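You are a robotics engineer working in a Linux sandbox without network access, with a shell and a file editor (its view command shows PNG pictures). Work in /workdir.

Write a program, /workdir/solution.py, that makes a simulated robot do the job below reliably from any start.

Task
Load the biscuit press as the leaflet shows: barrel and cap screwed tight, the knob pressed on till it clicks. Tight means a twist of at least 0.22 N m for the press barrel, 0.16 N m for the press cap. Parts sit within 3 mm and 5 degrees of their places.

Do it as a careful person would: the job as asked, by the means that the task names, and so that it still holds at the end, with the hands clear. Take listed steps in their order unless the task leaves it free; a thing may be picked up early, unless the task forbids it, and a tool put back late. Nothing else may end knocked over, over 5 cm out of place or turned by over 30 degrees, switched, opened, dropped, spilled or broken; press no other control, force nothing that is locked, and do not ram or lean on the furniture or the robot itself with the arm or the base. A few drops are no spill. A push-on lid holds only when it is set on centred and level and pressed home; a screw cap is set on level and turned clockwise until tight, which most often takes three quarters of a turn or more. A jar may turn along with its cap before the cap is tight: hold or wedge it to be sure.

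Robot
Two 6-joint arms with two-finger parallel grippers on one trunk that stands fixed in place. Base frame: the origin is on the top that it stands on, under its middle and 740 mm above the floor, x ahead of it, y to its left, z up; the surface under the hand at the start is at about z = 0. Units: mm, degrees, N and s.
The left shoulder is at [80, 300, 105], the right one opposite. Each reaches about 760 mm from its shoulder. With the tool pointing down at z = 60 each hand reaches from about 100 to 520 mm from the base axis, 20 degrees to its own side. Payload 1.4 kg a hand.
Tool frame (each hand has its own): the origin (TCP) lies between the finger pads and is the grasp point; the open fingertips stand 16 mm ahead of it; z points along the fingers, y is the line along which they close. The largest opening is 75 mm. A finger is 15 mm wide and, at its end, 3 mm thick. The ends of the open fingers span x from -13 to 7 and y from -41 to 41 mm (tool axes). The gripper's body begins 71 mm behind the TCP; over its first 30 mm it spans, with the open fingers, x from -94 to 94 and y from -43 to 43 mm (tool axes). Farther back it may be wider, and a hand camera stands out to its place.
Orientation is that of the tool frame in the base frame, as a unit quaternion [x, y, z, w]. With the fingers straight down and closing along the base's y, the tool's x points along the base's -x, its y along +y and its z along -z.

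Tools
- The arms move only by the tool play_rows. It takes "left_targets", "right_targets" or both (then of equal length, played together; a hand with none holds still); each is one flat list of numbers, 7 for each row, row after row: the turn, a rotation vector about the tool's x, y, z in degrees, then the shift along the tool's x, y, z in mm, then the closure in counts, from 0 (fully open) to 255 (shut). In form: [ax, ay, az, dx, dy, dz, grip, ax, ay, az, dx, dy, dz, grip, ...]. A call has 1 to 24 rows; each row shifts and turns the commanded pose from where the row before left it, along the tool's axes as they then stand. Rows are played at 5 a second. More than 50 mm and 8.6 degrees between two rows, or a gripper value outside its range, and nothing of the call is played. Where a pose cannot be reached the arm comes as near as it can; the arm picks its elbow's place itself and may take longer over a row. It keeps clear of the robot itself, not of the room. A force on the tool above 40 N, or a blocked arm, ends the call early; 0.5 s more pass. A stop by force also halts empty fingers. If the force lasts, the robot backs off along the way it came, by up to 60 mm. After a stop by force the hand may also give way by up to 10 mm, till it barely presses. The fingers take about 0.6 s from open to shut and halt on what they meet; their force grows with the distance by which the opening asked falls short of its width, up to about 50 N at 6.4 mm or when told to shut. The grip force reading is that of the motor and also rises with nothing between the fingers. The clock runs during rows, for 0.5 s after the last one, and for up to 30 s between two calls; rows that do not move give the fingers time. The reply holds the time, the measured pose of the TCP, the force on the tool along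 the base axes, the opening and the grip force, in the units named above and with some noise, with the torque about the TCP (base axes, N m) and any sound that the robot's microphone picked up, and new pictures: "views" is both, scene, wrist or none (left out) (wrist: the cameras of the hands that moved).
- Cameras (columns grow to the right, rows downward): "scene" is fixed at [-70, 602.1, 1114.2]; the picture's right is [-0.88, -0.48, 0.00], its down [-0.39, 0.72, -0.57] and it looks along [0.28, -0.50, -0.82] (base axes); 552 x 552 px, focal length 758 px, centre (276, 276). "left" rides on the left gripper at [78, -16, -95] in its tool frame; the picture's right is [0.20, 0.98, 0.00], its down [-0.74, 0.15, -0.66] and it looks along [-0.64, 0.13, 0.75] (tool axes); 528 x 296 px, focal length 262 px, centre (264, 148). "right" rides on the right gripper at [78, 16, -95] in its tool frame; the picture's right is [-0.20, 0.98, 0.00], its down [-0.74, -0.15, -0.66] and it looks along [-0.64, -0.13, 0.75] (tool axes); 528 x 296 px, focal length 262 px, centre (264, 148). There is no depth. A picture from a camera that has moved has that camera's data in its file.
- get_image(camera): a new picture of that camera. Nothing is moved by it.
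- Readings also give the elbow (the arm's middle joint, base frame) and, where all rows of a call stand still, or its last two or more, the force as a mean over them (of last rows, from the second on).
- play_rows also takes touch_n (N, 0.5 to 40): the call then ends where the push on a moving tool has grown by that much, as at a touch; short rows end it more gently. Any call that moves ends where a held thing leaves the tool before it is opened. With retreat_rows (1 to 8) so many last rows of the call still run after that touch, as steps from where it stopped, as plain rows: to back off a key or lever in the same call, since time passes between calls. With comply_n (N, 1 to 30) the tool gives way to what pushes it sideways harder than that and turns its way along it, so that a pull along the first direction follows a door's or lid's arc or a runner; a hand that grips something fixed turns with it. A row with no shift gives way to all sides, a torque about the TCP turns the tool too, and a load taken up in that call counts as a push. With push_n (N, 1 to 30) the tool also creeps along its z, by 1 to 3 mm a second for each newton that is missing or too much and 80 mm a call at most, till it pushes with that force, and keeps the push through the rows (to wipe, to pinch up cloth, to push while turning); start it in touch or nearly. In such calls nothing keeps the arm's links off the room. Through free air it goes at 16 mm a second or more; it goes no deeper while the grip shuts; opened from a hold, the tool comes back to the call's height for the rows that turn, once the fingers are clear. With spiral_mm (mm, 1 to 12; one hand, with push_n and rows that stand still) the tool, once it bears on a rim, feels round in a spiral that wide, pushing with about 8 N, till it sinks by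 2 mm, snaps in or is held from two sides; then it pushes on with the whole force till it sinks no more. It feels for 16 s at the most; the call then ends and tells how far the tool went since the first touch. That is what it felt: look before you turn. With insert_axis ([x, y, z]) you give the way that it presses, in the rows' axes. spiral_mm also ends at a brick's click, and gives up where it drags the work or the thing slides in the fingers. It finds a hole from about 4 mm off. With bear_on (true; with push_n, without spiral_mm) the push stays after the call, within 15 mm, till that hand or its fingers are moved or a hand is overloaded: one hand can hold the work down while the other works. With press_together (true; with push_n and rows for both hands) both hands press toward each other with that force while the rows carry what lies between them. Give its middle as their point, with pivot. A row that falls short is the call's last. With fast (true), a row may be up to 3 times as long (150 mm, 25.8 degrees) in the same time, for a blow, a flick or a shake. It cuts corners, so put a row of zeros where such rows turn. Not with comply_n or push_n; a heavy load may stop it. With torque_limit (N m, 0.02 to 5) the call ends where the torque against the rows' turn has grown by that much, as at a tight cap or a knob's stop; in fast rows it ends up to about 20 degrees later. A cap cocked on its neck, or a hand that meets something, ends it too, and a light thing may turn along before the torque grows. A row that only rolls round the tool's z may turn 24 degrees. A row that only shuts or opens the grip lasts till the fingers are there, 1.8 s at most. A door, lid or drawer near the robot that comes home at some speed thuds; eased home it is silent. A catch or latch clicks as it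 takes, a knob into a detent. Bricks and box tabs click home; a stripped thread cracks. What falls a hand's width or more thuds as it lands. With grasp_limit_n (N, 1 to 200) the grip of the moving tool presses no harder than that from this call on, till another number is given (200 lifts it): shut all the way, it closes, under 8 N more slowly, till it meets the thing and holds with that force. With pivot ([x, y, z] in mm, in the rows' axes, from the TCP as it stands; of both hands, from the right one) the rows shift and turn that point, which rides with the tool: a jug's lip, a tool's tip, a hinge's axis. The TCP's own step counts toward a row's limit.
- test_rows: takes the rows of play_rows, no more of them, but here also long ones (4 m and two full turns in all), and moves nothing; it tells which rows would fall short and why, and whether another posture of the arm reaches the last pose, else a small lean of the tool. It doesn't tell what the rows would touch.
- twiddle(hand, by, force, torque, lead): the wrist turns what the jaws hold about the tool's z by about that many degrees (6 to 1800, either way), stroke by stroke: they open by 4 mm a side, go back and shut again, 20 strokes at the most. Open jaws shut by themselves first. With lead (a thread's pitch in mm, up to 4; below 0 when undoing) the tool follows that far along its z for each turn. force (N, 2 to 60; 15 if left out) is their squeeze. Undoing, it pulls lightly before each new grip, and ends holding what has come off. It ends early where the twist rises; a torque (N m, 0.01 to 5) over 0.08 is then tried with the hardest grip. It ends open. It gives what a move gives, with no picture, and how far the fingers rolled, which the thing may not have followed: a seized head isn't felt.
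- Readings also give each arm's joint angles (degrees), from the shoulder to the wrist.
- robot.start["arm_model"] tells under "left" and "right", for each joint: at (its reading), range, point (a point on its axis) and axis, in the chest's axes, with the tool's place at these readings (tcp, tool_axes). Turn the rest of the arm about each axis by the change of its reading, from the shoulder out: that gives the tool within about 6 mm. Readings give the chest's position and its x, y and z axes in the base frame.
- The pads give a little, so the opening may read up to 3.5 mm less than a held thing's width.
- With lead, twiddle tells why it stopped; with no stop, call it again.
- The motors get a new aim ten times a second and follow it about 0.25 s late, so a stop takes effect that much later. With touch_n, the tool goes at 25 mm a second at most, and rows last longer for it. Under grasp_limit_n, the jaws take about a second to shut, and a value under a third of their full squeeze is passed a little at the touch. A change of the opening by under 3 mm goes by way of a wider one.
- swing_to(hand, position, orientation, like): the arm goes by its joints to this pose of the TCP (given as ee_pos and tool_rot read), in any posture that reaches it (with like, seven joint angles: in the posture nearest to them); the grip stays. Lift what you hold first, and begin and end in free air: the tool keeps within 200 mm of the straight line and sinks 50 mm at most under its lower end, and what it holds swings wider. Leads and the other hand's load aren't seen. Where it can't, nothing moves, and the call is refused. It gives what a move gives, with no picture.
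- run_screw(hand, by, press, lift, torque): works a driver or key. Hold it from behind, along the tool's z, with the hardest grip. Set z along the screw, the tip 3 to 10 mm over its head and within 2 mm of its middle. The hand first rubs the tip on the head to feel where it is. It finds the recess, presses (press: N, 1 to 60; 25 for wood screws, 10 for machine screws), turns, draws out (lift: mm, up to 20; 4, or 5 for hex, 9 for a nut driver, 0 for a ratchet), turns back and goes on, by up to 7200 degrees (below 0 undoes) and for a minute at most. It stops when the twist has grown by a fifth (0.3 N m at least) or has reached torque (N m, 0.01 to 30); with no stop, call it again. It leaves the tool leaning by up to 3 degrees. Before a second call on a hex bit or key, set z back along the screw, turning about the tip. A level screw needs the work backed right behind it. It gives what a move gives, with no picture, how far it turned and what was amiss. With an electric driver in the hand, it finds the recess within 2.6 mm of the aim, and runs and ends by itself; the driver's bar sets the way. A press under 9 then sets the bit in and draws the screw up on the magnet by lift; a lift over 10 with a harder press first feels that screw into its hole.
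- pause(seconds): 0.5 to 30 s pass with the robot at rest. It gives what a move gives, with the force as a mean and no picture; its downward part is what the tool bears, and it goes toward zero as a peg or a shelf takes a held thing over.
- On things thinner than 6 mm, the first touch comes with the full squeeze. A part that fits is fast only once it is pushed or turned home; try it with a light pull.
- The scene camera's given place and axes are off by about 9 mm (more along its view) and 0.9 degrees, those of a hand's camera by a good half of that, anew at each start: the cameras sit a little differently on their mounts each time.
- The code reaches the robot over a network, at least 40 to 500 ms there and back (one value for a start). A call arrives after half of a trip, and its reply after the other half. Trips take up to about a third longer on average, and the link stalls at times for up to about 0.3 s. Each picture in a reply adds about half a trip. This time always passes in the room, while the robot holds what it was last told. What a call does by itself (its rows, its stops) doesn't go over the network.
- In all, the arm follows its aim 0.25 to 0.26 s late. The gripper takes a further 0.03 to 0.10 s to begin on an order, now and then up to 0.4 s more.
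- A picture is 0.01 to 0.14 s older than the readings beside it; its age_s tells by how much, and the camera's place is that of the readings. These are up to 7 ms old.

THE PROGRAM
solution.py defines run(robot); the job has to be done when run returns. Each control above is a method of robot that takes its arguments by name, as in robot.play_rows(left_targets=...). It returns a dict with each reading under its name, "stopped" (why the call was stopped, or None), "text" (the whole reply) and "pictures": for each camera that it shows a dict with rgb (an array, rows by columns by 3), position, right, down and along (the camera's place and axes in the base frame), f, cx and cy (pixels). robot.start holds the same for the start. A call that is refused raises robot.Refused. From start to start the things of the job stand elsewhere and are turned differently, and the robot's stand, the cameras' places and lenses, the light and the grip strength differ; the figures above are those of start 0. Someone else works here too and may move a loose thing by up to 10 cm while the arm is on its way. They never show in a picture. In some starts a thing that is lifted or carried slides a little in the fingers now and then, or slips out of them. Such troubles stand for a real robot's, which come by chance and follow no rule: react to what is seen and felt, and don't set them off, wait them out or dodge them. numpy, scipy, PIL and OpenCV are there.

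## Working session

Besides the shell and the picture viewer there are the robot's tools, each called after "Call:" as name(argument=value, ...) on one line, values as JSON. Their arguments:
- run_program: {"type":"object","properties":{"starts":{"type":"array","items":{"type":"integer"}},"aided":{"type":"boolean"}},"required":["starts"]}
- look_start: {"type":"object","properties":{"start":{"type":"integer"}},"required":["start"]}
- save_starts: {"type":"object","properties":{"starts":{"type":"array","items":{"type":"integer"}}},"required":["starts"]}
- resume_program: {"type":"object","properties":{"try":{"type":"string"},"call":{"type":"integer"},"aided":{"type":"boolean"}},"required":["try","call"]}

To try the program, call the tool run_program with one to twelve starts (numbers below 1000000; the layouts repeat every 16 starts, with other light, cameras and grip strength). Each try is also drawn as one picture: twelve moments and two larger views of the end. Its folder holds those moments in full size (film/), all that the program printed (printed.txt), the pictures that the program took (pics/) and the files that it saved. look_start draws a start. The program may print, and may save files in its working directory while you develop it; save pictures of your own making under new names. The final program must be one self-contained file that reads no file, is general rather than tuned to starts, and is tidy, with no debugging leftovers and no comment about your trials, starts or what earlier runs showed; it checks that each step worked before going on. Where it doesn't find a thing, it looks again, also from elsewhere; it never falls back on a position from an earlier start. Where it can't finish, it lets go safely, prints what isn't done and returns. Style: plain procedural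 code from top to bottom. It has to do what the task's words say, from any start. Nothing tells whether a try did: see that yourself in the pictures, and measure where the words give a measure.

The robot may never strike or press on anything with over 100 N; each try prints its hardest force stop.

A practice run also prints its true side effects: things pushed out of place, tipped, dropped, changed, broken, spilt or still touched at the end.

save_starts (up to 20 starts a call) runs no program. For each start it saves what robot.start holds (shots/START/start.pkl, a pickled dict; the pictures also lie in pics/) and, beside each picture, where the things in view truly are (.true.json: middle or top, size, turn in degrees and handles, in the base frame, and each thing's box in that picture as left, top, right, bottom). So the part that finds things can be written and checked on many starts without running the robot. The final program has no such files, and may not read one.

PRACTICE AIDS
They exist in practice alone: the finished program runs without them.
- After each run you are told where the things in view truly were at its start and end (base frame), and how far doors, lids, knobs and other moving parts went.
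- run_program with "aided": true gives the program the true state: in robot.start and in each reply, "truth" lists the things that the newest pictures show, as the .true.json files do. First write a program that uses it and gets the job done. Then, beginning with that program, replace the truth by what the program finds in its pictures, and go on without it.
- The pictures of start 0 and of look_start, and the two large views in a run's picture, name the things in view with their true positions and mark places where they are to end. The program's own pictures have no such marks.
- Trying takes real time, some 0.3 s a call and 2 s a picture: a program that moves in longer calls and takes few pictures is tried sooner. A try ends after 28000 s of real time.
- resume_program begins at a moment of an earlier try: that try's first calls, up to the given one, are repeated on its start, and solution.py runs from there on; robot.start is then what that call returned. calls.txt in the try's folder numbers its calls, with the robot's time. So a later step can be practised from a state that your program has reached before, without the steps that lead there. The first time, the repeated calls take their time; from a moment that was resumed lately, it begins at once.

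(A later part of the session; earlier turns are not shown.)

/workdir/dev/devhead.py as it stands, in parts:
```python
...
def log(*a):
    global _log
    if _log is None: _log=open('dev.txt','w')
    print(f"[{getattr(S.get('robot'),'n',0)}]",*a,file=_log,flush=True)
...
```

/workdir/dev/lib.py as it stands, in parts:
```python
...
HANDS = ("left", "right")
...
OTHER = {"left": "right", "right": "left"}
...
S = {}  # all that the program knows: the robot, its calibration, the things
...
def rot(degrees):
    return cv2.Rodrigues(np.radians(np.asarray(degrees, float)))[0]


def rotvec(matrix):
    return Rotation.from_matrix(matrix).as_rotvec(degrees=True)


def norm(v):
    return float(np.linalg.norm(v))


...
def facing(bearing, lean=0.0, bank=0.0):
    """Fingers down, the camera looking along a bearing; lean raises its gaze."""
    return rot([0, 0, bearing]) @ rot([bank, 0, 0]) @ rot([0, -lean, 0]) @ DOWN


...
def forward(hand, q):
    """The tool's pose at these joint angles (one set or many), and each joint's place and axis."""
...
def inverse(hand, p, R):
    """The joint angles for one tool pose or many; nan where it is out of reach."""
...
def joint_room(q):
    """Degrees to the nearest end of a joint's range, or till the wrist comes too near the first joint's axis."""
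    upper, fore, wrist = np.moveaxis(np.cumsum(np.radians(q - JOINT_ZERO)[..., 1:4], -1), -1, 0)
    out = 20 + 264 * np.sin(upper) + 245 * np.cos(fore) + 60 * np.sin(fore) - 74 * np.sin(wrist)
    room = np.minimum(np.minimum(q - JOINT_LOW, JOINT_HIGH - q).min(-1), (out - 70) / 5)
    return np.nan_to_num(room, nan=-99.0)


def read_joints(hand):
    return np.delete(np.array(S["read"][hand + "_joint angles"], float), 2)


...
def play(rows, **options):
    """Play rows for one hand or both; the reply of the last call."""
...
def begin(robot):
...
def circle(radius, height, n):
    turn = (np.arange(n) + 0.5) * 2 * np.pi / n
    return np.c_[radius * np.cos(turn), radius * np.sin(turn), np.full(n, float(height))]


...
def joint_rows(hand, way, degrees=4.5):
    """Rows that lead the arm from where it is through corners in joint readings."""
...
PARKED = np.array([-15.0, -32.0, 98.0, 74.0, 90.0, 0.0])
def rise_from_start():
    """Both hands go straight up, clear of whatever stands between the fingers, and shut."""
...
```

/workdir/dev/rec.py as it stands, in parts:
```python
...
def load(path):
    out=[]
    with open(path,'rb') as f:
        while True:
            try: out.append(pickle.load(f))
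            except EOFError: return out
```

```bash
cd /workdir; cat src/30_table.py; cat dev/trace.py dev/go.py dev/build.py dev/t13.py
```

```text
# ------------------------------------------- locating the cameras on the table

MAP_ORIGIN = np.array([-40.0, -640.0])
MAP_SHAPE = (720, 1280)  # a cell a millimetre; rows along x, columns along y
PATCH = 14


def picture_pose(picture):
    axes = np.array([picture["right"], picture["down"], picture["along"]], float).T
    return np.array(picture["position"], float), Rotation.from_matrix(axes).as_matrix()


def mount(hand, error):
    """The camera's true place and axes in the tool's frame."""
    c, R = S["mount"][hand]
    return c + error[6:9], rot(error[9:12]) @ R


def new_view(hand, picture):
    c, R = picture_pose(picture)
    mount_c, mount_R = S["mount"][hand]
    tool_R = R @ mount_R.T
    view = {"hand": hand, "rgb": np.asarray(picture["rgb"])[:, :, :3], "q": read_joints(hand),
            "read": (c - tool_R @ mount_c, tool_R), "opening": opening(hand), "play": np.zeros(6),
            "other": (*tool(OTHER[hand]), opening(OTHER[hand])),
            "K": np.array([[picture["f"], 0, picture["cx"] - 0.5],
                           [0, picture["f"], picture["cy"] - 0.5], [0, 0, 1]])}
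    place_view(view)
    return view


def camera_pose(view, error, play):
    p, R = true_pose(view["hand"], *view["read"], view["q"], error, play)
    mount_c, mount_R = mount(view["hand"], error)
    return p + R @ mount_c, R @ mount_R, p, R


def place_view(view):
    view["c"], view["R"], view["p"], view["tool"] = camera_pose(view, S["error"][view["hand"]], view["play"])
    view.pop("fingers", None)


def pose_slopes(view):
    """How the camera shifts and turns with each of the arm's errors and plays."""
    x = np.r_[S["error"][view["hand"]], view["play"]]
    slopes = []
    for nudge in np.eye(len(x)) * 0.01:
        c, R, _, _ = camera_pose(view, (x + nudge)[:-6], (x + nudge)[-6:])
        D = R @ view["R"].T
        slopes.append(np.r_[c - view["c"], D[2, 1], D[0, 2], D[1, 0]] / 0.01)
    return np.array(slopes).T


def table_warp(view, corner, cell=1.0, z=0.0):
    """The homography from map cells (column, row) at height z to pixels."""
    c = view["c"]
    return view["K"] @ view["R"].T @ np.array([[0, cell, corner[0] - c[0]], [cell, 0, corner[1] - c[1]],
                                               [0, 0, z - c[2]]])


def calibrate_mount(hand, views):
    """What the outline of the shut fingers tells of the camera's place on its mount."""
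    corners = np.array([(-18, -40), (-6.5, -11), (-2, 15.5), (2, 15.5), (6.5, -11), (18, -40)], float)
    points, directions = [], []
    for a, b, n in zip(corners, corners[1:], (12, 14, 8, 14, 12)):
        points += [np.r_[6.5, a + (b - a) * k] for k in np.linspace(0.15, 0.85, n)]
        directions += [np.r_[0, unit(b - a)]] * n
    points, directions = np.array(points), np.array(directions)
    view = {"rgb": np.mean([v["rgb"] for v in views], 0), "K": views[0]["K"]}
    error, prior = S["error"][hand], np.diag(ERROR_SPREAD ** -2.0)
    view["c"], view["R"] = mount(hand, error)
    normals = edge_normals(view, points, directions)[1]
    shifts = np.mgrid[-12:12.1:0.5, -12:12.1:0.5].reshape(2, -1).T @ view["R"].T[:2]
    error[6:9] += shifts[np.argmax(edge_agreement(view, project(view, points - shifts[:, None]), normals).mean(1))]
    for width in (3, 2, 1.5):
        view["c"], view["R"] = mount(hand, error)
        pixels, normals, slopes = edge_normals(view, points, directions)
        miss, clear = find_edges(view, pixels, normals, width)
        J = np.zeros((len(points), len(error)))
        J[:, 6:9], J[:, 9:12] = -slopes, -np.radians(np.cross(points - view["c"], slopes))
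        weighted = J.T * (0.5 * clear / (1 + (2 * miss / width) ** 2))
        H = prior + weighted @ J
        S["prior"][hand] = np.linalg.solve(H, prior @ ERROR_MEAN + weighted @ (miss + J @ error)), H
        error += np.linalg.solve(H, weighted @ miss)


def speckle_mask(view):
    """Pixels that show the grey, speckled table top."""
    rgb = view["rgb"].astype(np.float32)
    grey = np.log(rgb.mean(2) + 8)
    soft = cv2.GaussianBlur(rgb, (0, 0), 1.5)
    colour = (soft.max(2) - soft.min(2)) / (soft.max(2) + 15)
    fine = cv2.GaussianBlur(grey, (0, 0), 0.9) - cv2.GaussianBlur(grey, (0, 0), 2.5)
    grain = cv2.medianBlur(np.clip(np.abs(fine) * 2000, 0, 255).astype(np.uint8), 9)
    mask = (colour < 0.28) & (soft.mean(2) < 165) & (grain > 14) & ~finger_mask(view)
    return grey, cv2.morphologyEx(mask.astype(np.uint8), cv2.MORPH_OPEN, np.ones((11, 11), np.uint8))


def flatten(view):
    """The table's speckle as seen from straight above, and how well it was seen."""
    if "speckle" not in view:
        view["speckle"] = speckle_mask(view)
    grey, mask = view["speckle"]
    c, flags = view["c"], cv2.WARP_INVERSE_MAP
    H = table_warp(view, MAP_ORIGIN)
    x = (MAP_ORIGIN[0] + np.arange(MAP_SHAPE[0], dtype=np.float32) - np.float32(c[0]))[:, None]
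    y = (MAP_ORIGIN[1] + np.arange(MAP_SHAPE[1], dtype=np.float32) - np.float32(c[1]))[None]
    ahead = x * view["R"][0, 2] + y * view["R"][1, 2] > c[2] * view["R"][2, 2]
    coarse = (x * x + y * y + np.float32(c[2] ** 2)) / np.float32(c[2] * view["K"][0, 0])
    seen = cv2.warpPerspective(mask, H, MAP_SHAPE[::-1], flags=flags | cv2.INTER_NEAREST) * (ahead & (coarse < 3.6))
    texture, weight = np.zeros(MAP_SHAPE, np.float32), np.zeros(MAP_SHAPE, np.float32)
    left, top, w, h = cv2.boundingRect(seen.astype(np.uint8))
    if min(w, h) > 2 * PATCH:
        box = np.s_[top:top + h, left:left + w]
        m = seen[box].astype(np.float32)
        g = cv2.warpPerspective(grey, H @ [[1, 0, left], [0, 1, top], [0, 0, 1.0]], (w, h),
                                flags=flags | cv2.INTER_LINEAR, borderMode=cv2.BORDER_REPLICATE)
        band = (masked_blur(g, m, 1.0) - masked_blur(g, m, 4.0)) * m
        texture[box] = np.clip(band / (np.sqrt(masked_blur(band * band, m, 8.0)) + 1e-3), -2.5, 2.5)
        weight[box] = m / (0.5 + coarse[box] ** 2)
    return texture, weight


def masked_blur(image, mask, sigma):
    return cv2.GaussianBlur(image * mask, (0, 0), sigma) / (cv2.GaussianBlur(mask, (0, 0), sigma) + 1e-3)


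def peak_offset(a, b, c):
    return 0.5 * (a - c) / min(a - 2 * b + c, -1e-6)


def match_speckle(first, second, reach):
    """Places (x, y) of the same patches of speckle in two flattened pictures."""
    both = cv2.blur(((first[1] > 0) & (second[1] > 0)).astype(np.float32), (2 * PATCH + 1,) * 2) > 0.85
    edge, step = PATCH + reach, int(np.clip(np.sqrt(both.sum() / 120), 10, 30))
    pairs = []
    for i, j in np.argwhere(both[edge:-edge:step, edge:-edge:step]) * step + edge:
        patch = first[0][i - PATCH:i + PATCH + 1, j - PATCH:j + PATCH + 1]
        fit = cv2.matchTemplate(second[0][i - edge:i + edge + 1, j - edge:j + edge + 1], patch, cv2.TM_CCORR_NORMED)
        _, best, _, (u, v) = cv2.minMaxLoc(fit)
        if best > 0.45 and 0 < u < 2 * reach and 0 < v < 2 * reach:
            pairs.append((i, j, i + v - reach + peak_offset(*fit[v - 1:v + 2, u]),
                          j + u - reach + peak_offset(*fit[v, u - 1:u + 2])))
    if len(pairs) < 8:
        return None
    pairs = np.array(pairs, float)
    _, agree = cv2.findHomography(pairs[:, :2], pairs[:, 2:], cv2.RANSAC, 1.5)
    if agree is None or agree.sum() < 8:
        return None
    pairs = pairs[agree.ravel() > 0]
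    return pairs[:, :2] + MAP_ORIGIN, pairs[:, 2:] + MAP_ORIGIN


def table_rays(view, places):
    return (np.c_[places, np.zeros(len(places))] - view["c"]) @ view["R"]


def table_hits(view, directions):
    """Where rays meet the table, and how that moves with the camera's pose."""
    d = directions @ view["R"].T
    d = d * (-view["c"][2] / d[:, 2:])
    shift = np.concatenate([np.tile(np.eye(2), (len(d), 1, 1)), -d[:, :2, None] / d[:, 2:, None]], 2)
    turn = shift @ np.stack([np.cross(e, d) for e in np.eye(3)], 2)
    return view["c"][:2] + d[:, :2], np.concatenate([shift, turn], 2)


def adjust_arms(views, matches):
    """Fit both arms' errors so that all views agree on the table's speckle."""
    n = len(ERROR_MEAN)
    prior = block_diag(*[S["prior"][hand][1] for hand in HANDS], np.diag(np.tile(PLAY_SPREAD, len(views)) ** -2.0))
    mean = np.concatenate([S["prior"][hand][0] for hand in HANDS] + [np.zeros(6 * len(views))])
    columns = [np.r_[HANDS.index(v["hand"]) * n + np.arange(n), 2 * n + 6 * k + np.arange(6)]
               for k, v in enumerate(views)]
    for width in (8.0, 3.0, 1.0, 0.4, 0.3):
        x = np.concatenate([S["error"][hand] for hand in HANDS] + [v["play"] for v in views])
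        H, g = prior.copy(), prior @ (x - mean)
        slopes = [pose_slopes(v) for v in views]
        for a, b, rays_a, rays_b in matches:
            (hit_a, Ja), (hit_b, Jb) = table_hits(views[a], rays_a), table_hits(views[b], rays_b)
            miss = hit_a - hit_b
            J = np.concatenate([Ja, -Jb], 2)
            J[:, :, [2, 8]] -= miss[:, :, None] / (views[a]["c"][2] + views[b]["c"][2])
            weight = 1 / (width ** 2 + (miss ** 2).sum(1))
            chain = np.zeros((12, len(x)))
            chain[:6, columns[a]], chain[6:, columns[b]] = slopes[a], slopes[b]
            H += chain.T @ np.einsum("n,nai,naj->ij", weight, J, J) @ chain
            g += chain.T @ np.einsum("n,nai,na->i", weight, J, miss)
        x = x - np.linalg.solve(H, g)
        for k, hand in enumerate(HANDS):
            S["error"][hand] = x[k * n:(k + 1) * n]
        for view, column in zip(views, columns):
            view["play"] = x[column[-6:]]
            place_view(view)
    doubt = np.linalg.inv(H)
    S["doubt"] = {hand: doubt[k * n:(k + 1) * n, k * n:(k + 1) * n] for k, hand in enumerate(HANDS)}


def calibrate(views):
    """Calibrate the arms on overlapping views, and map the table's speckle."""
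    for reach, partners in ((45, 3), (20, 5), (4, 8)):
        for hand in HANDS:
            calibrate_mount(hand, [v for v in views if v["hand"] == hand and v["opening"] < 2])
        for view in views:
            place_view(view)
        flat = [flatten(v) for v in views]
        seen = np.array([(w[::4, ::4] > 0).ravel() for _, w in flat], np.float32)
        shared = seen @ seen.T * 16 * (1 - np.eye(len(views)))
        pairs = {tuple(sorted((a, int(b)))) for a in range(len(views))
                 for b in np.argsort(-shared[a])[:partners] if shared[a, b] > 5000}
        matches = []
        for a, b in sorted(pairs):
            found = match_speckle(flat[a], flat[b], reach)
            if found:
                matches.append((a, b, table_rays(views[a], found[0]), table_rays(views[b], found[1])))
        adjust_arms(views, matches)
    S["map"] = [np.zeros(MAP_SHAPE, np.float32), np.zeros(MAP_SHAPE, np.float32)]
    for view in views:
        add_to_map(view)
    return sum(views[a]["hand"] != views[b]["hand"] for a, b, _, _ in matches)


def add_to_map(view):
    texture, weight = flatten(view)
    total = S["map"][1] + weight
    S["map"] = [(S["map"][0] * S["map"][1] + texture * weight) / np.maximum(total, 1e-6), total]


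def locate_view(view):
    """Correct a view's pose, and with it the arm's calibration, on the mapped speckle."""
    hand, n = view["hand"], len(ERROR_MEAN)
    flat = flatten(view)
    found = match_speckle(flat, S["map"], 6) or match_speckle(flat, S["map"], 20)
    view["located"] = 0 if found is None else len(found[0])
    if found is None:
        view["play"] = S["play"][hand].copy()
        place_view(view)
        return
    directions = table_rays(view, found[0])
    before = np.r_[S["error"][hand], np.zeros(6)]
    prior = np.diag(np.r_[np.zeros(n), (1.5 * PLAY_SPREAD) ** -2])
    prior[:n, :n] = np.linalg.inv(S["doubt"][hand])
    slopes = pose_slopes(view)
    for width in (2.0, 0.6, 0.4):
        x = np.r_[S["error"][hand], view["play"]]
        hit, J = table_hits(view, directions)
        miss, J = hit - found[1], J @ slopes
        weight = 1 / (width ** 2 + (miss ** 2).sum(1))
        H = prior + np.einsum("n,nai,naj->ij", weight, J, J)
        x = x - np.linalg.solve(H, prior @ (x - before) + np.einsum("n,nai,na->i", weight, J, miss))
        S["error"][hand], view["play"] = x[:n], x[n:]
        place_view(view)
    S["doubt"][hand] = np.linalg.inv(H)[:n, :n]
    S["play"][hand] = view["play"].copy()
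    if view["located"] > 25:
        add_to_map(view)


def look(hand):
    """A new picture from a hand's camera, with the camera's true pose."""
    view = new_view(hand, S["robot"].get_image(camera=hand)["pictures"][hand])
    if "map" in S:
        locate_view(view)
    view["held"] = [placed(part, *tool(holder)) for holder, part in S["held"].items() if part]
    return view


def begin(robot):
    S.clear()
    S.update(robot=robot, read=dict(robot.start), things={}, press={}, mount={}, aim={}, prior={}, grey={},
             held=dict.fromkeys(HANDS), grip=dict.fromkeys(HANDS, 0.0),
             play={hand: np.zeros(6) for hand in HANDS}, lag={hand: np.zeros(6) for hand in HANDS},
             error={hand: ERROR_MEAN.copy() for hand in HANDS}, barred={hand: [] for hand in HANDS},
             chance=np.random.default_rng(0), clicked=False)
    for hand in HANDS:
        c, R = picture_pose(robot.start["pictures"][hand])
        p, tool_R = S["aim"][hand] = read_pose(hand)
        S["mount"][hand] = (tool_R.T @ (c - p), tool_R.T @ R)
# ---- development tracing: wraps the program's functions, logs to dev.txt
import functools,traceback
def desc(t): return f"{t['name']} {t['at'].round(1)} tilt {angle(axis_of(t),UP):.1f}@{bearing_of(axis_of(t)):.0f} fit {t.get('fit',0):.2f}"
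def _wrap(name,before=None,after=None):
    f=globals()[name]
    def g(*a,**k):
        if before: before(*a,**k)
        r=f(*a,**k)
        if after: after(r,*a,**k)
        return r
    globals()[name]=g
def _seen(v,hand):
    S['nv']=S.get('nv',-1)+1;v['i']=S['nv'];keep(v)
def _ids(V): return [f"{v['i']}{v['hand'][0]}"+('!' if v.get('located',99)<20 else '') for v in V]
def _called(r,name,**k):
    ex=[l for l in r.get('text','').split('\n') if l.strip() and not l.startswith(("stops so far",'left_','right_','chest','time_s','left joints','right joints'))]
    if ex: log('   robot:',' / '.join(ex)[:200])
def _held(hand): 
    h=S['held'][hand];return f"held {h['at'].round(1)} lean {np.degrees(np.arctan2(-axis_of(h)[0],-axis_of(h)[2])):.1f} y{np.degrees(axis_of(h)[1]):.1f} fit {h.get('fit',0):.2f}"
def _st(hand):
    o=f"F {np.array(S['read'][hand+'_wrist_force'])} Tz {S['read'][hand+'_ft_torque'][2]} w {opening(hand)}"
    if S['held'][hand] and 'ring' in S['things']: o+=f" foot {(placed(S['held'][hand],*tool(hand))['at']-S['things']['ring']['at']*[1,1,0]).round(1)}"
    return o
def _save(tag):
    pickle.dump({k:v for k,v in S.items() if k not in('robot',)},open(f"S_{S['robot'].n}.pkl",'wb'));log('=====',tag,f"t={S['read']['time_s']:.0f} real={time.time()-T0:.0f}")
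T0=time.time()
_wrap('look',after=_seen)
_wrap('call',after=_called)
_wrap('survey',after=lambda r:[log(' ',desc(t)) for t in S['things'].values()])
_wrap('best_fits',after=lambda r,g,V,*a:'map' in S and len(V)!=16 and r and log('  best_fits',_ids(V)[:4],desc(r[0]),'| next',[(round(angle(axis_of(c),UP)),round(c['fit'],2)) for c in r[1:] if angle(axis_of(c),axis_of(r[0]))>18 or norm(middle(c)-middle(r[0]))>10][:2]))
_wrap('next_move',after=lambda m,part:log('  move',m['hand'],f"cost {m['cost']:.1f} lean {np.degrees(np.arctan2(-axis_of(m['held'])[0],-axis_of(m['held'])[2])):.0f} world {angle(m['R'][:,2],-UP):.0f}",'to','press' if m['goal'].get('in_press') else desc(m['goal'])))
_wrap('see_again',after=lambda r,part,V:log('   again',_ids(V),r['name'],f"fit {r['fit']:.2f} d",(middle(r)-middle(part)).round(1)))
_wrap('see_held',after=lambda r,hand,V:log('   in hand',_ids(V),_held(hand)))
_wrap('lower',after=lambda r,hand,g,R,h:log('   lowered',h,_st(hand)))
_wrap('line_up',after=lambda r,hand,*a:log('   lined up',_st(hand),'goal',(r[0]['at']-S['things']['ring']['at']).round(1)))
_wrap('press_home',after=lambda r,hand,*a:log('   pressed',_st(hand)))
_wrap('seated_error',after=lambda r,name,h,V:log('   seated',_ids(V),name,f'{r:.2f}',desc(S['last_fit']),'ring',S['things']['ring']['at'].round(1)))
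_wrap('fit_thing',after=lambda r,*a,**k:S.update(last_fit=r))
_wrap('swing',after=lambda r,hand,name,g,lean,a,b,push=0,*x,**k:push and log(f'   swing {hand} lean {lean} push {push} turned {a-r[0]:.0f} of {a-b:.0f} stop {r[1]} z {tool(hand)[0][2]:.1f}',_st(hand)))
_wrap('put_in_place',before=lambda name:_save('put '+name))
_wrap('tighten',before=lambda name:_save('tighten '+name))
_Trouble=Trouble
def _init(s,m): Exception.__init__(s,m);log('TROUBLE',m,'<',' '.join(f.name for f in traceback.extract_stack()[-2:3:-1] if f.name!='g'),'fit %.2f'%S.get('last_fit',{}).get('fit',0))
Trouble.__init__=_init
_wrap('fit_anyhow',after=lambda r,*a:log('   anyhow',desc(r)))
_wrap('nudge',before=lambda d:log('   nudge',desc(d)))
_run=run
def run(robot):
    _run(Rec(robot));log('END',f"t={S['read']['time_s']:.0f} real={time.time()-T0:.0f}")
def resume(robot,path):
    S.clear();S.update(pickle.load(open(path,'rb')));S['robot']=Rec(robot);S['robot'].n=int(path.split('_')[-1][:-4]);S['read'].update({k:v for k,v in robot.start.items() if k!='pictures'});S['nv']=-1;S.setdefault('clicked',False);note_known_table()
TRIES=4
"""go.py RUN:CALL:FIRSTSTEP[:LASTSTEP] ... [extra.py]: build a solution that resumes (picks the case by its readings); steps like disc, barrel, barrel+ (tighten)"""
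import sys,subprocess
from vw import rundir
cases=[(a.split(':')+['knob'])[:4] for a in sys.argv[1:] if ':' in a]
cases=[(f"{rundir(r)}/S_{c}.pkl",f,l) for r,c,f,l in cases]
open('/tmp/res.py','w').write(f'''
def run(robot):
    def far(case):
        r=pickle.load(open(case[0],'rb'))['read'];return abs(r['time_s']-robot.start['time_s'])+sum(norm(np.subtract(r[h+'_ee_pos'],robot.start[h+'_ee_pos'])) for h in HANDS)
    path,first,last=min({cases!r},key=far)
    resume(robot,path)
    steps=[n+t for n in ORDER for t in (('','+') if n in TIGHT else ('',))]
    try:
        for s in steps[steps.index(first):steps.index(last)+1]:
            keep_trying(tighten if s[-1]=='+' else put_in_place,s.rstrip('+'))
    except _Trouble as t: print("GIVEN UP",t)
    else: _save('end')
    log('END',f"t={{S['read']['time_s']:.0f}} real={{time.time()-T0:.0f}}")
''')
subprocess.run(['python3','build.py','trace.py','/tmp/res.py']+[a for a in sys.argv[1:] if ':' not in a])
"""build.py [experiment.py] : join src/*.py (+ an experiment that redefines run) into solution.py; always also dev/lib.py"""
import sys,glob
code=''.join(open(f).read() for f in sorted(glob.glob('/workdir/src/*.py')))
open('/workdir/dev/lib.py','w').write(code)
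if len(sys.argv)>1 and sys.argv[1]=='lib': sys.exit()
if len(sys.argv)>1:
    code+='\n\n'+open('/workdir/dev/devhead.py').read()+''.join('\n'+open(a).read() for a in sys.argv[1:])
open('/workdir/solution.py','w').write(code)
import sys,pickle,numpy as np
import lib
from lib import *
from vw import rundir
np.set_printoptions(precision=1,suppress=True,linewidth=200)
def loadS(run,call):
    _loadS(run,call);S.setdefault("clicked",False);note_known_table()
def _loadS(run,call):
    S.clear();S.update(pickle.load(open(rundir(run)+f'/S_{call}.pkl','rb')))
def why(hand,q,balls=None):
    balls=body_balls(hand) if balls is None else balls
    points,radii=arm_balls(hand,q[None],balls);points=points[0]
    beyond=-S["known"][cells(points, PLAN[0, 0], CELL, PLAN.shape[:2])]
    g={'table':points[:,2],'beyond':np.maximum(points[:,2]-BEYOND_HEIGHT,-beyond),'robot':robot_distance(points)-10}
    for t in standing(): g[t['name']]=thing_distance(t,points)
    theirs,sizes=arm_balls(OTHER[hand],read_joints(OTHER[hand])[None],body_balls(OTHER[hand]))
    g['other']=(cdist(points,theirs[0])-sizes).min(1)-15
    o=sorted((float((v-radii).min()),k,int(np.argmin(v-radii))-len(radii)) for k,v in g.items())[:3]
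    return q.round(),'room %.0f'%joint_room(q),[(round(a),b,c) for a,b,c in o]
if __name__=='__main__':
  for run,call in (('028_start52',182),('028_start56',248)):
    loadS(run,call)
    print(run,S['barred'],S['things']['ring']['at'])
    for h in HANDS: print(h,why(h,read_joints(h)))
    hand,lean,first,last=stroke_range('barrel');print(hand,lean,first,last)
    gp=on_axis(seat('barrel',1),95);S['grip'][hand]=0
    q=joints_for(hand,*turn_pose('barrel',gp+38*UP,lean+10,(first+last)/2))
    print('goal',why(hand,q)); print('park',why(hand,PARKED))
    print(len(list(islice(clear_ways(hand,q),5))),len(list(islice(clear_ways(hand,PARKED),5))))
```

```bash
cd /workdir; cat runs/030_start70/dev.txt | cut -c1-220 | head -50; echo ------; cat runs/032_start66/dev.txt | cut -c1-220 | head -100; ls runs/030_start70 runs/030_start70/pics
```

```text
[106] ===== put disc t=175 real=97
[107]    robot: every row is in reach
[110]    robot: every row is in reach
[113]    again ['0l', '1l'] ring fit 0.69 d [-0.1  0.1 -0.1]
[113]    seated ['0l', '1l'] disc 2.84 disc [187.2  39.4  23.1] tilt 0.5@76 fit 0.38 ring [187.8  39.3   0.2]
[114]    robot: every row is in reach
[117]    robot: every row is in reach
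[120]    again ['2l', '3l'] ring fit 0.70 d [ 0.1  0.1 -0. ]
[120]    seated ['2l', '3l'] disc 0.43 disc [187.2  39.2  17.1] tilt 0.5@34 fit 0.25 ring [187.9  39.3   0.2]
[120] ===== end t=199 real=115
[120] END t=199 real=115
------
[430] ===== put cap t=686 real=485
[431]    robot: every row is in reach
[434]    robot: every row is in reach
[437]   best_fits ['0r', '1r'] cap [  20.3 -166.1   -0.3] tilt 0.1@-20 fit 0.72 | next [(28, np.float64(0.37)), (180, np.float64(0.34))]
[437]   move left cost 9.6 lean -30 world 30 to press
[438]    robot: every row is in reach
[440]    robot: left hand would fall short: row 15, 16, 17, 18 (row 15: the arm would meet the robot's body; short by 9.0 mm and 1.0 degrees; another posture of the arm reaches the last pose)
[440] TROUBLE the left arm has no free way < travel take put_in_place keep_trying fit 0.32
[441]    robot: every row is in reach
[444]    robot: every row is in reach
[447]   best_fits ['2l', '3l'] ring [204.7  57.    0.2] tilt 0.0@63 fit 0.43 | next [(180, 0.08)]
[447] ===== put cap t=733 real=529
[448]    robot: every row is in reach
[451]    robot: every row is in reach
[454]    robot: right hand would fall short: row 1, 2, 3, 4, 5, 6, 7, 8, 9, 10, 11, 12, 13, 14, 15, 16, 17, 18, 19 (row 1: the arm would meet the robot's body; short by 4.0 mm and 2.0 degrees; another posture of the 
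[455]    robot: right hand would fall short: row 1, 2, 3, 4, 5, 6, 7, 8, 9, 10, 11, 12, 13, 14, 15, 16 (row 1: the arm would meet the robot's body; short by 5.0 mm and 3.0 degrees; another posture of the arm reaches 
[456]    robot: every row is in reach
[459]   best_fits ['4r', '5r'] cap [  20.2 -166.2   -0.1] tilt 0.0@53 fit 0.74 | next [(25, np.float64(0.35)), (24, np.float64(0.35))]
[459]   move left cost 10.0 lean -30 world 30 to press
[460]    robot: every row is in reach
[462]    robot: left hand would fall short: row 16, 17, 18 (row 16: the arm would meet the robot's body; short by 23.0 mm and 0.0 degrees; no clear posture reaches the last pose from here; it does with the tool turne
[463]    robot: left hand would fall short: row 16, 17, 18 (row 16: the arm would meet the robot's body; short by 22.0 mm and 0.0 degrees; no clear posture reaches the last pose from here; it does with the tool turne
[464]    robot: left hand would fall short: row 16, 17, 18 (row 16: the arm would meet the robot's body; short by 22.0 mm and 0.0 degrees; no clear posture reaches the last pose from here; it does with the tool turne
[465]    robot: left hand would fall short: row 16, 17, 18 (row 16: the arm would meet the robot's body; short by 21.0 mm and 0.0 degrees; no clear posture reaches the last pose from here; it does with the tool turne
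[466]    robot: left hand would fall short: row 16, 17, 18 (row 16: the arm would meet the robot's body; short by 22.0 mm and 0.0 degrees; no clear posture reaches the last pose from here; it does with the tool turne
[467]    robot: left hand would fall short: row 16, 17, 18 (row 16: the arm would meet the robot's body; short by 21.0 mm and 0.0 degrees; no clear posture reaches the last pose from here; it does with the tool turne
[468]    robot: left hand would fall short: row 16, 17, 18 (row 16: the arm would meet the robot's body; short by 21.0 mm and 0.0 degrees; no clear posture reaches the last pose from here; it does with the tool turne
[469]    robot: left hand would fall short: row 17, 18, 19 (row 17: the arm would meet the robot's body; short by 23.0 mm and 0.0 degrees; no clear posture reaches the last pose from here; it does with the tool turne
[470]    robot: left hand would fall short: row 16, 17, 18 (row 16: the arm would meet the robot's body; short by 22.0 mm and 0.0 degrees; no clear posture reaches the last pose from here; it does with the tool turne
[471]    robot: left hand would fall short: row 16, 17, 18 (row 16: the arm would meet the robot's body; short by 23.0 mm and 0.0 degrees; no clear posture reaches the last pose from here; it does with the tool turne
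[472]    robot: left hand would fall short: row 16, 17, 18 (row 16: the arm would meet the robot's body; short by 22.0 mm and 0.0 degrees; no clear posture reaches the last pose from here; it does with the tool turne
[473]    robot: left hand would fall short: row 17, 18 (row 17: the arm would meet the robot's body; short by 45.0 mm and 0.0 degrees; no clear posture reaches the last pose from here; it does with the tool turned by
[473] TROUBLE the left arm has no free way < travel take put_in_place keep_trying fit 0.33
[474]    robot: every row is in reach
[477]    robot: every row is in reach
[479]   best_fits ['6l', '7l'] ring [205.   56.8   0.2] tilt 0.0@104 fit 0.46 | next [(180, 0.1)]
[479] ===== put cap t=781 real=567
[480]    robot: every row is in reach
[482]    robot: every row is in reach
[485]    robot: every row is in reach
[488]   best_fits ['8r', '9r'] cap [  20.2 -166.3   -0.2] tilt 0.1@-36 fit 0.75 | next [(180, np.float64(0.36)), (27, np.float64(0.34))]
[488]   move right cost 10.5 lean -0 world 0 to cap [ 324. -324.    0.] tilt 0.0@0 fit 0.00
[489]    robot: right hand would fall short: row 17 (row 17: the arm would meet the robot's body; short by 16.0 mm and 0.0 degrees; another posture of the arm reaches the last pose)
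[490]    robot: right hand would fall short: row 18 (row 18: the arm would meet the robot's body; short by 13.0 mm and 0.0 degrees; another posture of the arm reaches the last pose)
[491]    robot: right hand would fall short: row 17 (row 17: the arm would meet the robot's body; short by 16.0 mm and 0.0 degrees; another posture of the arm reaches the last pose)
[492]    robot: right hand would fall short: row 18 (row 18: the arm would meet the robot's body; short by 15.0 mm and 0.0 degrees; another posture of the arm reaches the last pose)
[493]    robot: right hand would fall short: row 17 (row 17: the arm would meet the robot's body; short by 14.0 mm and 0.0 degrees; another posture of the arm reaches the last pose)
[494]    robot: right hand would fall short: row 16 (row 16: the arm would meet the robot's body; short by 15.0 mm and 0.0 degrees; another posture of the arm reaches the last pose)
[495]    robot: right hand would fall short: row 18 (row 18: the arm would meet the robot's body; short by 13.0 mm and 0.0 degrees; another posture of the arm reaches the last pose)
[496]    robot: right hand would fall short: row 16 (row 16: the arm would meet the robot's body; short by 15.0 mm and 0.0 degrees; another posture of the arm reaches the last pose)
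[497]    robot: right hand would fall short: row 17 (row 17: the arm would meet the robot's body; short by 14.0 mm and 0.0 degrees; another posture of the arm reaches the last pose)
[498]    robot: right hand would fall short: row 17 (row 17: the arm would meet the robot's body; short by 13.0 mm and 0.0 degrees; another posture of the arm reaches the last pose)
[499]    robot: right hand would fall short: row 18 (row 18: the arm would meet the robot's body; short by 16.0 mm and 0.0 degrees; another posture of the arm reaches the last pose)
[500]    robot: right hand would fall short: row 17 (row 17: the arm would meet the robot's body; short by 15.0 mm and 0.0 degrees; another posture of the arm reaches the last pose)
[500] TROUBLE the right arm has no free way < travel take put_in_place keep_trying fit 0.34
[501]    robot: every row is in reach
[503]    robot: every row is in reach
[506]    robot: every row is in reach
[509]   best_fits ['10l', '11l'] ring [204.6  57.2   0.2] tilt 0.1@123 fit 0.44 | next [(180, 0.06)]
[509] ===== put cap t=828 real=608
[510]    robot: every row is in reach
[512]    robot: every row is in reach
[515]    robot: every row is in reach
[518]   best_fits ['12r', '13r'] cap [  20.3 -166.3   -0.4] tilt 0.1@-28 fit 0.72 | next [(26, np.float64(0.35)), (180, np.float64(0.35))]
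[518]   move left cost 10.7 lean -30 world 30 to press
[519]    robot: every row is in reach
[522]    robot: left hand would fall short: row 15, 16, 17, 18, 19 (row 15: the arm would meet the robot's body; short by 9.0 mm and 1.0 degrees; no clear posture reaches the last pose from here; it does with the too
[522] TROUBLE the left arm has no free way < travel take put_in_place keep_trying fit 0.31
[522] TROUBLE the cap could not be fitted < keep_trying fit 0.31
[522] END t=861 real=640
runs/030_start70:
S_106.pkl
S_120.pkl
calls.txt
dev.txt
film
film.png
log.pkl
pics
printed.txt
solution.py
views.pkl

runs/030_start70/pics:
125_left.json
125_left.png
129_left.json
129_left.png
133_left.json
133_left.png
137_left.json
137_left.png
142_left.json
142_left.png
```

```bash
cd /workdir; ls runs/032_start66 runs/032_start66/film; cat dev/rec.py dev/devhead.py dev/vw.py dev/sub.py dev/lg.py dev/ov.py
```

```text
runs/032_start66:
S_430.pkl
S_447.pkl
S_479.pkl
S_509.pkl
calls.txt
dev.txt
film
film.png
log.pkl
pics
printed.txt
solution.py
views.pkl

runs/032_start66/film:
00_0s.png
01_27s.png
02_89s.png
03_115s.png
04_146s.png
05_202s.png
06_259s.png
07_372s.png
08_462s.png
09_575s.png
10_793s.png
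11_861s.png
import pickle, atexit
class Rec:
    """Robot proxy that records every call and reply."""
    def __init__(s, robot):
        s.r=robot; s.start=robot.start; s.Refused=robot.Refused; s.f=open('log.pkl','wb')
        pickle.dump(('start',{},robot.start),s.f); s.n=0
    def __getattr__(s,name):
        fn=getattr(s.r,name)
        def call(**k):
            try: r=fn(**k)
            except s.Refused as e:
                pickle.dump((name,k,{'refused':str(e)}),s.f); s.f.flush(); raise
            s.n+=1
            pickle.dump((name,k,r),s.f); s.f.flush(); return r
        return call
def load(path):
    out=[]
    with open(path,'rb') as f:
        while True:
            try: out.append(pickle.load(f))
            except EOFError: return out
import sys, time, pickle
sys.path.insert(0,'/workdir/dev')
from rec import Rec
np.set_printoptions(precision=2,suppress=True,linewidth=200)
_log=None
def log(*a):
    global _log
    if _log is None: _log=open('dev.txt','w')
    print(f"[{getattr(S.get('robot'),'n',0)}]",*a,file=_log,flush=True)
_views=None
def keep(view,tag=''):
    global _views
    if _views is None: _views=open('views.pkl','wb')
    v={k:view[k] for k in ('hand','rgb','q','read','opening','play','K','c','R','p','tool','located','other','held') if k in view}
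    v['tag']=tag; v['call']=S['robot'].n; v['truth']=S['read'].get('truth')
    pickle.dump(v,_views); _views.flush()
import sys,glob,numpy as np,cv2
from rec import load
from mont import montage
def rundir(r):
    return sorted(glob.glob(f'/workdir/runs/*{r}'))[-1]
def views(run): return load(rundir(run)+'/views.pkl')
def gam(im,g=0.7): return (255*(im/255.)**g).astype(np.uint8)
if __name__=='__main__':
    V=views(sys.argv[1])
    if len(sys.argv)==2:
        print(' '.join(f"{i}:{v['hand'][0]}:{v['tag']}" for i,v in enumerate(V)));sys.exit()
    idx=[i%len(V) for i in eval(sys.argv[2])]; cols=int(sys.argv[3]) if len(sys.argv)>3 else 3
    sc=float(sys.argv[4]) if len(sys.argv)>4 else 1
    montage([gam(V[i]['rgb']) for i in idx],cols,'/tmp/m.png',[f"{i} c{V[i]['call']} {V[i]['hand'][0]} {V[i]['tag']}" for i in idx],sc)
def sub(f,a,b):
    p='/workdir/src/'+f;s=open(p).read();assert s.count(a)==1,(f,a,s.count(a));open(p,'w').write(s.replace(a,b))
def redef(f,name,new):
    import re
    p='/workdir/src/'+f;s=open(p).read()
    m=re.search(r'^def '+name+r'\(.*?(?=\n\n\n|\n*\Z)',s,re.S|re.M);assert m,name
    open(p,'w').write(s[:m.start()]+new.strip('\n')+s[m.end():])
"""lg.py RUN a b hand: readings of calls"""
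import sys,numpy as np
from vw import *
L=load(rundir(sys.argv[1])+'/log.pkl');off=sum(1 for _ in open(rundir(sys.argv[1])+'/calls.txt'))-len(L)+1
h={'l':'left','r':'right'}[sys.argv[4]]
for i in range(int(sys.argv[2]),int(sys.argv[3])+1):
    n,k,r=L[i-off]
    if n=='get_image': print(i,'img',k['camera']);continue
    if n=='test_rows': print(i,'test',r['text'][:150]);continue
    t=np.array(k.get(h+'_targets',[])).reshape(-1,7)
    print(i,len(t),t[:,:6].sum(0).round(1) if len(t) else '',t[-1,6].round() if len(t) else '',{a:b for a,b in k.items() if 'targets' not in a},r[h+'_ee_pos'],'F',r[h+'_wrist_force'],'w',r[h+'_width'],'q',np.delete(r[h+'_joint angles'],2).round().astype(int),r['stopped'] or '')
"""ov.py RUN idx crop scale : crops round the centre"""
from offl import *
import sys
V=views(sys.argv[1]);idx=eval(sys.argv[2]);x0,y0,x1,y1=eval(sys.argv[3]) if len(sys.argv)>3 else (114,0,414,230);sc=float(sys.argv[4]) if len(sys.argv)>4 else 1.6
montage([cv2.resize(gam(V[i]['rgb'],0.8)[y0:y1,x0:x1],None,fx=sc,fy=sc,interpolation=cv2.INTER_CUBIC) for i in idx],int(sys.argv[5]) if len(sys.argv)>5 else 3,'/tmp/m.png',[str(i) for i in idx],1)
```

View /workdir/runs/032_start66/film.png

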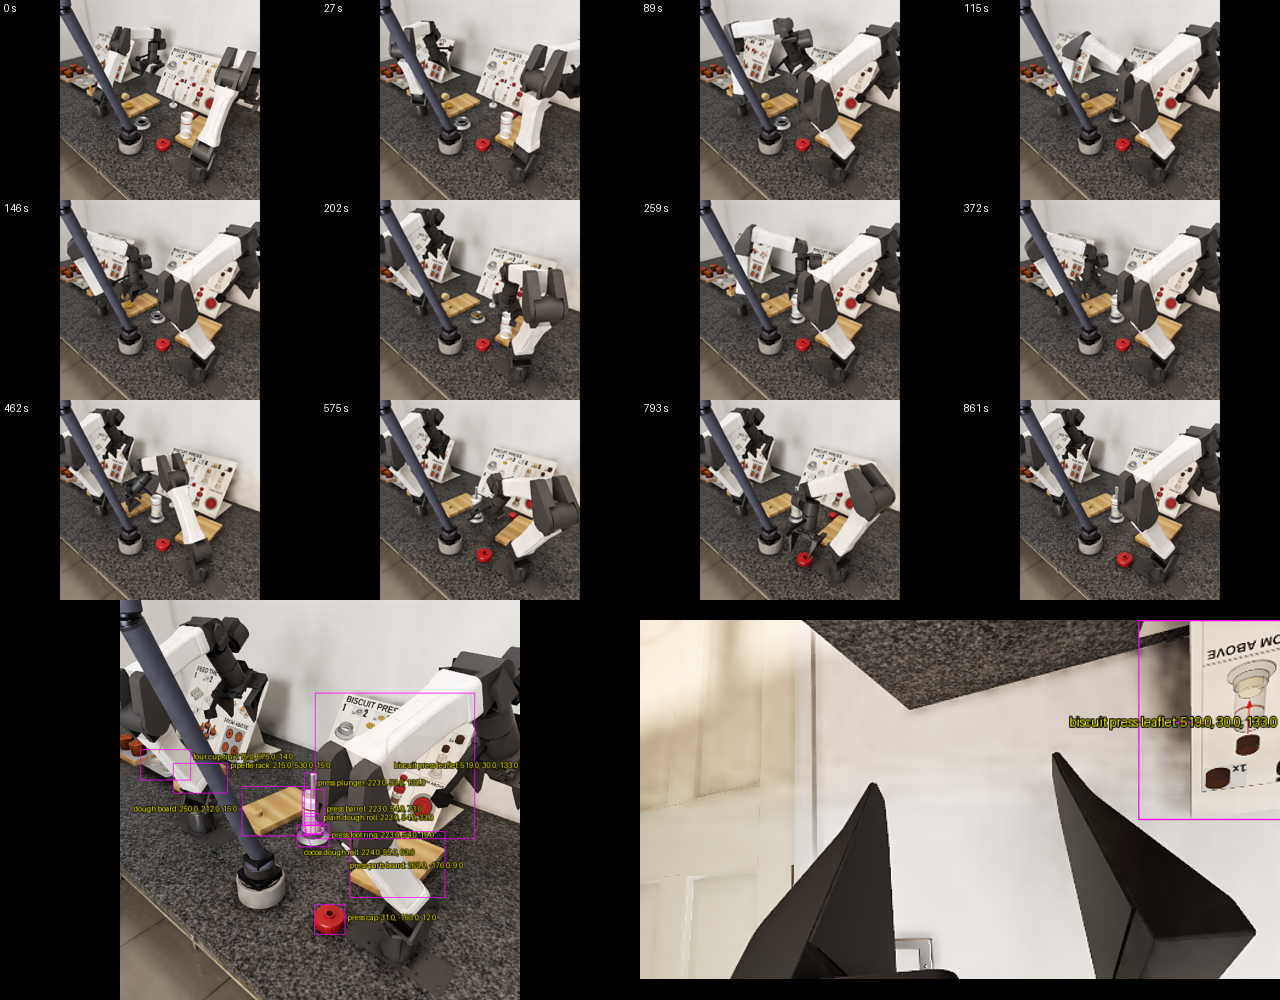

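```bash
cd /workdir/dev; python3 build.py lib; cat > t21.py <<'E'
import glob,re,pickle,numpy as np
from lib import *
from rec import load
np.set_printoptions(precision=0,suppress=True,linewidth=200)
out=[]
for d in sorted(glob.glob('/workdir/runs/02[6-9]*')+glob.glob('/workdir/runs/03*')):
    try: L=load(d+'/log.pkl')
    except Exception as e: print(d,e);continue
    rd={}
    for n,k,r in L:
        if n=='test_rows':
            m=re.search(r"(left|right) hand would fall short: row [\d, ]+\(row (\d+): the arm would meet the robot's body; short by ([\d.]+) mm",r['text'])
            P={h:(np.array(rd[h+'_ee_pos'],float),Rotation.from_quat(rd[h+'_tool_rot']).as_matrix()) for h in HANDS}
            rows={h:np.array(k.get(h+'_targets',[])).reshape(-1,7) for h in HANDS}
            for i in range(max(len(v) for v in rows.values())):
                mv=[]
                for h in HANDS:
                    if len(rows[h]) and np.abs(rows[h][i,:6]).max()>0:
                        p,R=P[h];P[h]=(p+R@rows[h][i,3:6],R@rot(rows[h][i,:3]));mv.append(h)
                Q={h:inverse(h,*P[h]) for h in HANDS}
                if m and i+1==int(m[2]):
                    out.append((d[-11:],m[1],Q[m[1]],Q[OTHER[m[1]]],1,float(m[3])));break
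                if 'fall short' in r['text'] and not m: break
                for h in mv: out.append((d[-11:],h,Q[h],Q[OTHER[h]],0,0))
        rd.update({a:b for a,b in r.items() if a!='pictures'})
pickle.dump(out,open('cache/oracle.pkl','wb'))
print(len(out),sum(o[4] for o in out))
last=None
for d,h,q,qo,bad,sh in out:
    if bad:
        p,R,J=forward(h,q)
        if last is not None and norm(q-last)<6: continue
        last=q
        print(d,h,'q',q,'tcp',p,'wrist',J[4][0],'cam',p+R@[78,0,-95],'elbow',J[2][0],'short',sh,'other tcp',forward(OTHER[h],qo)[0])
E
OMP_NUM_THREADS=1 python3 t21.py | cut -c1-230
```

```text
/workdir/runs/027_start50 [Errno 2] No such file or directory: '/workdir/runs/027_start50/log.pkl'
19504 30
029_start66 right q [ 50. -12. 134.  70.  81.  40.] tcp [  98. -169.   64.] wrist [ 181. -154.  213.] cam [  47. -176.  176.] elbow [  37. -327.  363.] short 7.0 other tcp [253. 352. 271.]
032_start66 left q [78. 44. 66. 65. 60. 87.] tcp [  40. -183.   71.] wrist [ 157. -151.  193.] cam [  17. -173.  191.] elbow [103. 101. 294.] short 9.0 other tcp [ 255. -351.  269.]
032_start66 right q [ 81. -18. 135.  69.  78.  50.] tcp [  12. -160.   74.] wrist [  86. -126.  226.] cam [ -32. -192.  184.] elbow [  51. -362.  356.] short 4.0 other tcp [253. 351. 269.]
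032_start66 left q [ 80.  36.  85.  46.  61. 104.] tcp [  30. -186.   56.] wrist [ 138. -125.  174.] cam [   8. -179.  176.] elbow [ 91. 129. 320.] short 23.0 other tcp [ 254. -351.  268.]
032_start66 right q [ 95. -18. 142.  54.  89.  32.] tcp [  22. -157.   27.] wrist [  45. -123.  194.] cam [ -11. -230.  120.] elbow [  65. -361.  356.] short 16.0 other tcp [252. 350. 272.]
032_start66 left q [78. 52. 51. 76. 61. 78.] tcp [  39. -186.   69.] wrist [ 157. -171.  193.] cam [  16. -174.  189.] elbow [106.  76. 267.] short 9.0 other tcp [ 255. -351.  267.]
```

```bash
cd /workdir/dev; cat > e7.py <<'E'
def run(robot):
    begin(robot);rise_from_start()
    play({hand: joint_rows(hand, [PARKED]) for hand in HANDS})
    rng=np.random.default_rng(1);out=[]
    while len(out)<900:
        hand='right' if rng.random()<0.8 else 'left'
        p=np.array([rng.uniform(-80,160),rng.uniform(-300,20) if hand=='right' else rng.uniform(-260,-60),rng.uniform(5,120)])
        R=facing(rng.uniform(0,360),rng.uniform(-45,45),rng.uniform(-12,12))
        q=inverse(hand,p,R)
        if joint_room(q)<3: continue
        vias=[inverse(hand,p+np.array([a,0,b]),R) for a,b in ((0,110),(130,60),(130,0))]
        vias=[v for v in vias if joint_room(v)>2]
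        if not vias: continue
        via=vias[rng.integers(len(vias))]
        q0=read_joints(hand);mid=(q0+via)/2;mid[1]-=10;mid[2]-=5
        Q=np.r_[q0+(mid-q0)*np.linspace(0,1,6)[1:,None],mid+(via-mid)*np.linspace(0,1,7)[1:,None],via+(q-via)*np.linspace(0,1,14)[1:,None]]
        if joint_room(Q).min()<0: continue
        rows=[];pose=S['aim'][hand]
        for qq in Q:
            (p0,R0),pose=pose,forward(hand,qq)[:2]
            rows+=[*rotvec(R0.T@pose[1]),*R0.T@(pose[0]-p0),0.0 if len(out)%2 else 255.0]
        try: text=robot.test_rows(**{hand+'_targets':[float(x) for x in rows]})['text']
        except robot.Refused as e: continue
        out.append((hand,Q,text,len(out)%2,read_joints(OTHER[hand])))
    pickle.dump(out,open('probe.pkl','wb'))
E
python3 build.py e7.py
```

```text
(no output)
```

Call:
run_program(starts=[3])

```text
start 3: the program ran to its end; ended at 103 s after 903 calls; force stops 0; side effects: none; picture: runs/033_start3/film.png
truly, at the start (base frame, mm): press foot ring middle [243.0, 10.0, 15.0], turned 44.0 degrees; star disc middle [201.0, 213.0, 31.0], turned -98.0 degrees; plain dough roll middle [140.0, 60.0, 15.0], turned -176.0 degrees; cocoa dough roll middle [100.0, 178.0, 15.0], turned -32.0 degrees; press plunger middle [233.0, -136.0, 71.0], turned 47.0 degrees; press barrel middle [354.0, -27.0, 55.0], turned -19.0 degrees; press cap middle [246.0, -251.0, 12.0], turned -43.0 degrees; plunger knob middle [220.0, 303.0, 13.0], turned 15.0 degrees; dough board middle [269.0, 203.0, 15.0], turned -98.0 degrees; press parts board middle [255.0, -140.0, 9.0], turned -90.0 degrees; biscuit press leaflet middle [519.0, -7.0, 133.0], turned -92.0 degrees; cake feeding leaflet middle [464.0, 725.0, 133.0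], turned -90.0 degrees
truly, at the end (base frame, mm): press foot ring middle [243.0, 10.0, 15.0], turned 44.0 degrees; star disc middle [201.0, 213.0, 31.0], turned -98.0 degrees; plain dough roll middle [140.0, 60.0, 15.0], turned -176.0 degrees; cocoa dough roll middle [100.0, 178.0, 15.0], turned -32.0 degrees; press plunger middle [233.0, -136.0, 71.0], turned 47.0 degrees; press barrel middle [354.0, -27.0, 55.0], turned -19.0 degrees; press cap middle [246.0, -251.0, 12.0], turned -43.0 degrees; plunger knob middle [220.0, 303.0, 13.0], turned 15.0 degrees; dough board middle [269.0, 203.0, 15.0], turned -98.0 degrees; press parts board middle [255.0, -140.0, 9.0], turned -90.0 degrees
```

```bash
cd /workdir/dev; cat > t22.py <<'E'
import re,pickle,numpy as np,collections
from lib import *
np.set_printoptions(precision=0,suppress=True,linewidth=200)
D=pickle.load(open('/workdir/runs/033_start3/probe.pkl','rb'))
print(collections.Counter(re.sub(r'[\d.]+(, )?','',t.split(';')[0]) for _,_,t,_,_ in D))
data=[]
for hand,Q,t,op,qo in D:
    m=re.search(r"row (\d+): the arm would meet the robot's body",t)
    m2=re.search(r"\(row (\d+):",t)
    n=int(m2[1])-1 if m2 else len(Q)
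    data+=[(hand,q,op,0) for q in Q[:n]]
    if m: data.append((hand,Q[n],op,1))
pickle.dump(data,open('cache/probe.pkl','wb'))
S.update(error={h:np.zeros(20) for h in HANDS})
import cv2
img=np.full((900,1500,3),255,np.uint8)
for hand,q,op,bad in sorted(data,key=lambda d:d[3]):
    p,R,J=forward(hand,q)
    for k,pt in enumerate((p,p+R@[-44,0,-80],J[4][0])):
        c=(0,0,255) if bad else (160,160,160)
        cv2.circle(img,(int(k*500+50-pt[1]),int(330-pt[0])),1+bad,c,-1)
        if -230<pt[1]<-110: cv2.circle(img,(int(k*500+150+pt[0]),int(880-pt[2])),1+bad,c,-1)
cv2.imwrite('/tmp/m.png',img)
E
OMP_NUM_THREADS=1 python3 t22.py
```

```text
Counter({'every row is in reach': 443, "right hand would fall short: row  (row : the arm would meet the robot's body": 401, "left hand would fall short: row  (row : the arm would meet the robot's body": 31, 'left hand would fall short: row  (row : the arm would meet the other arm': 25})
```

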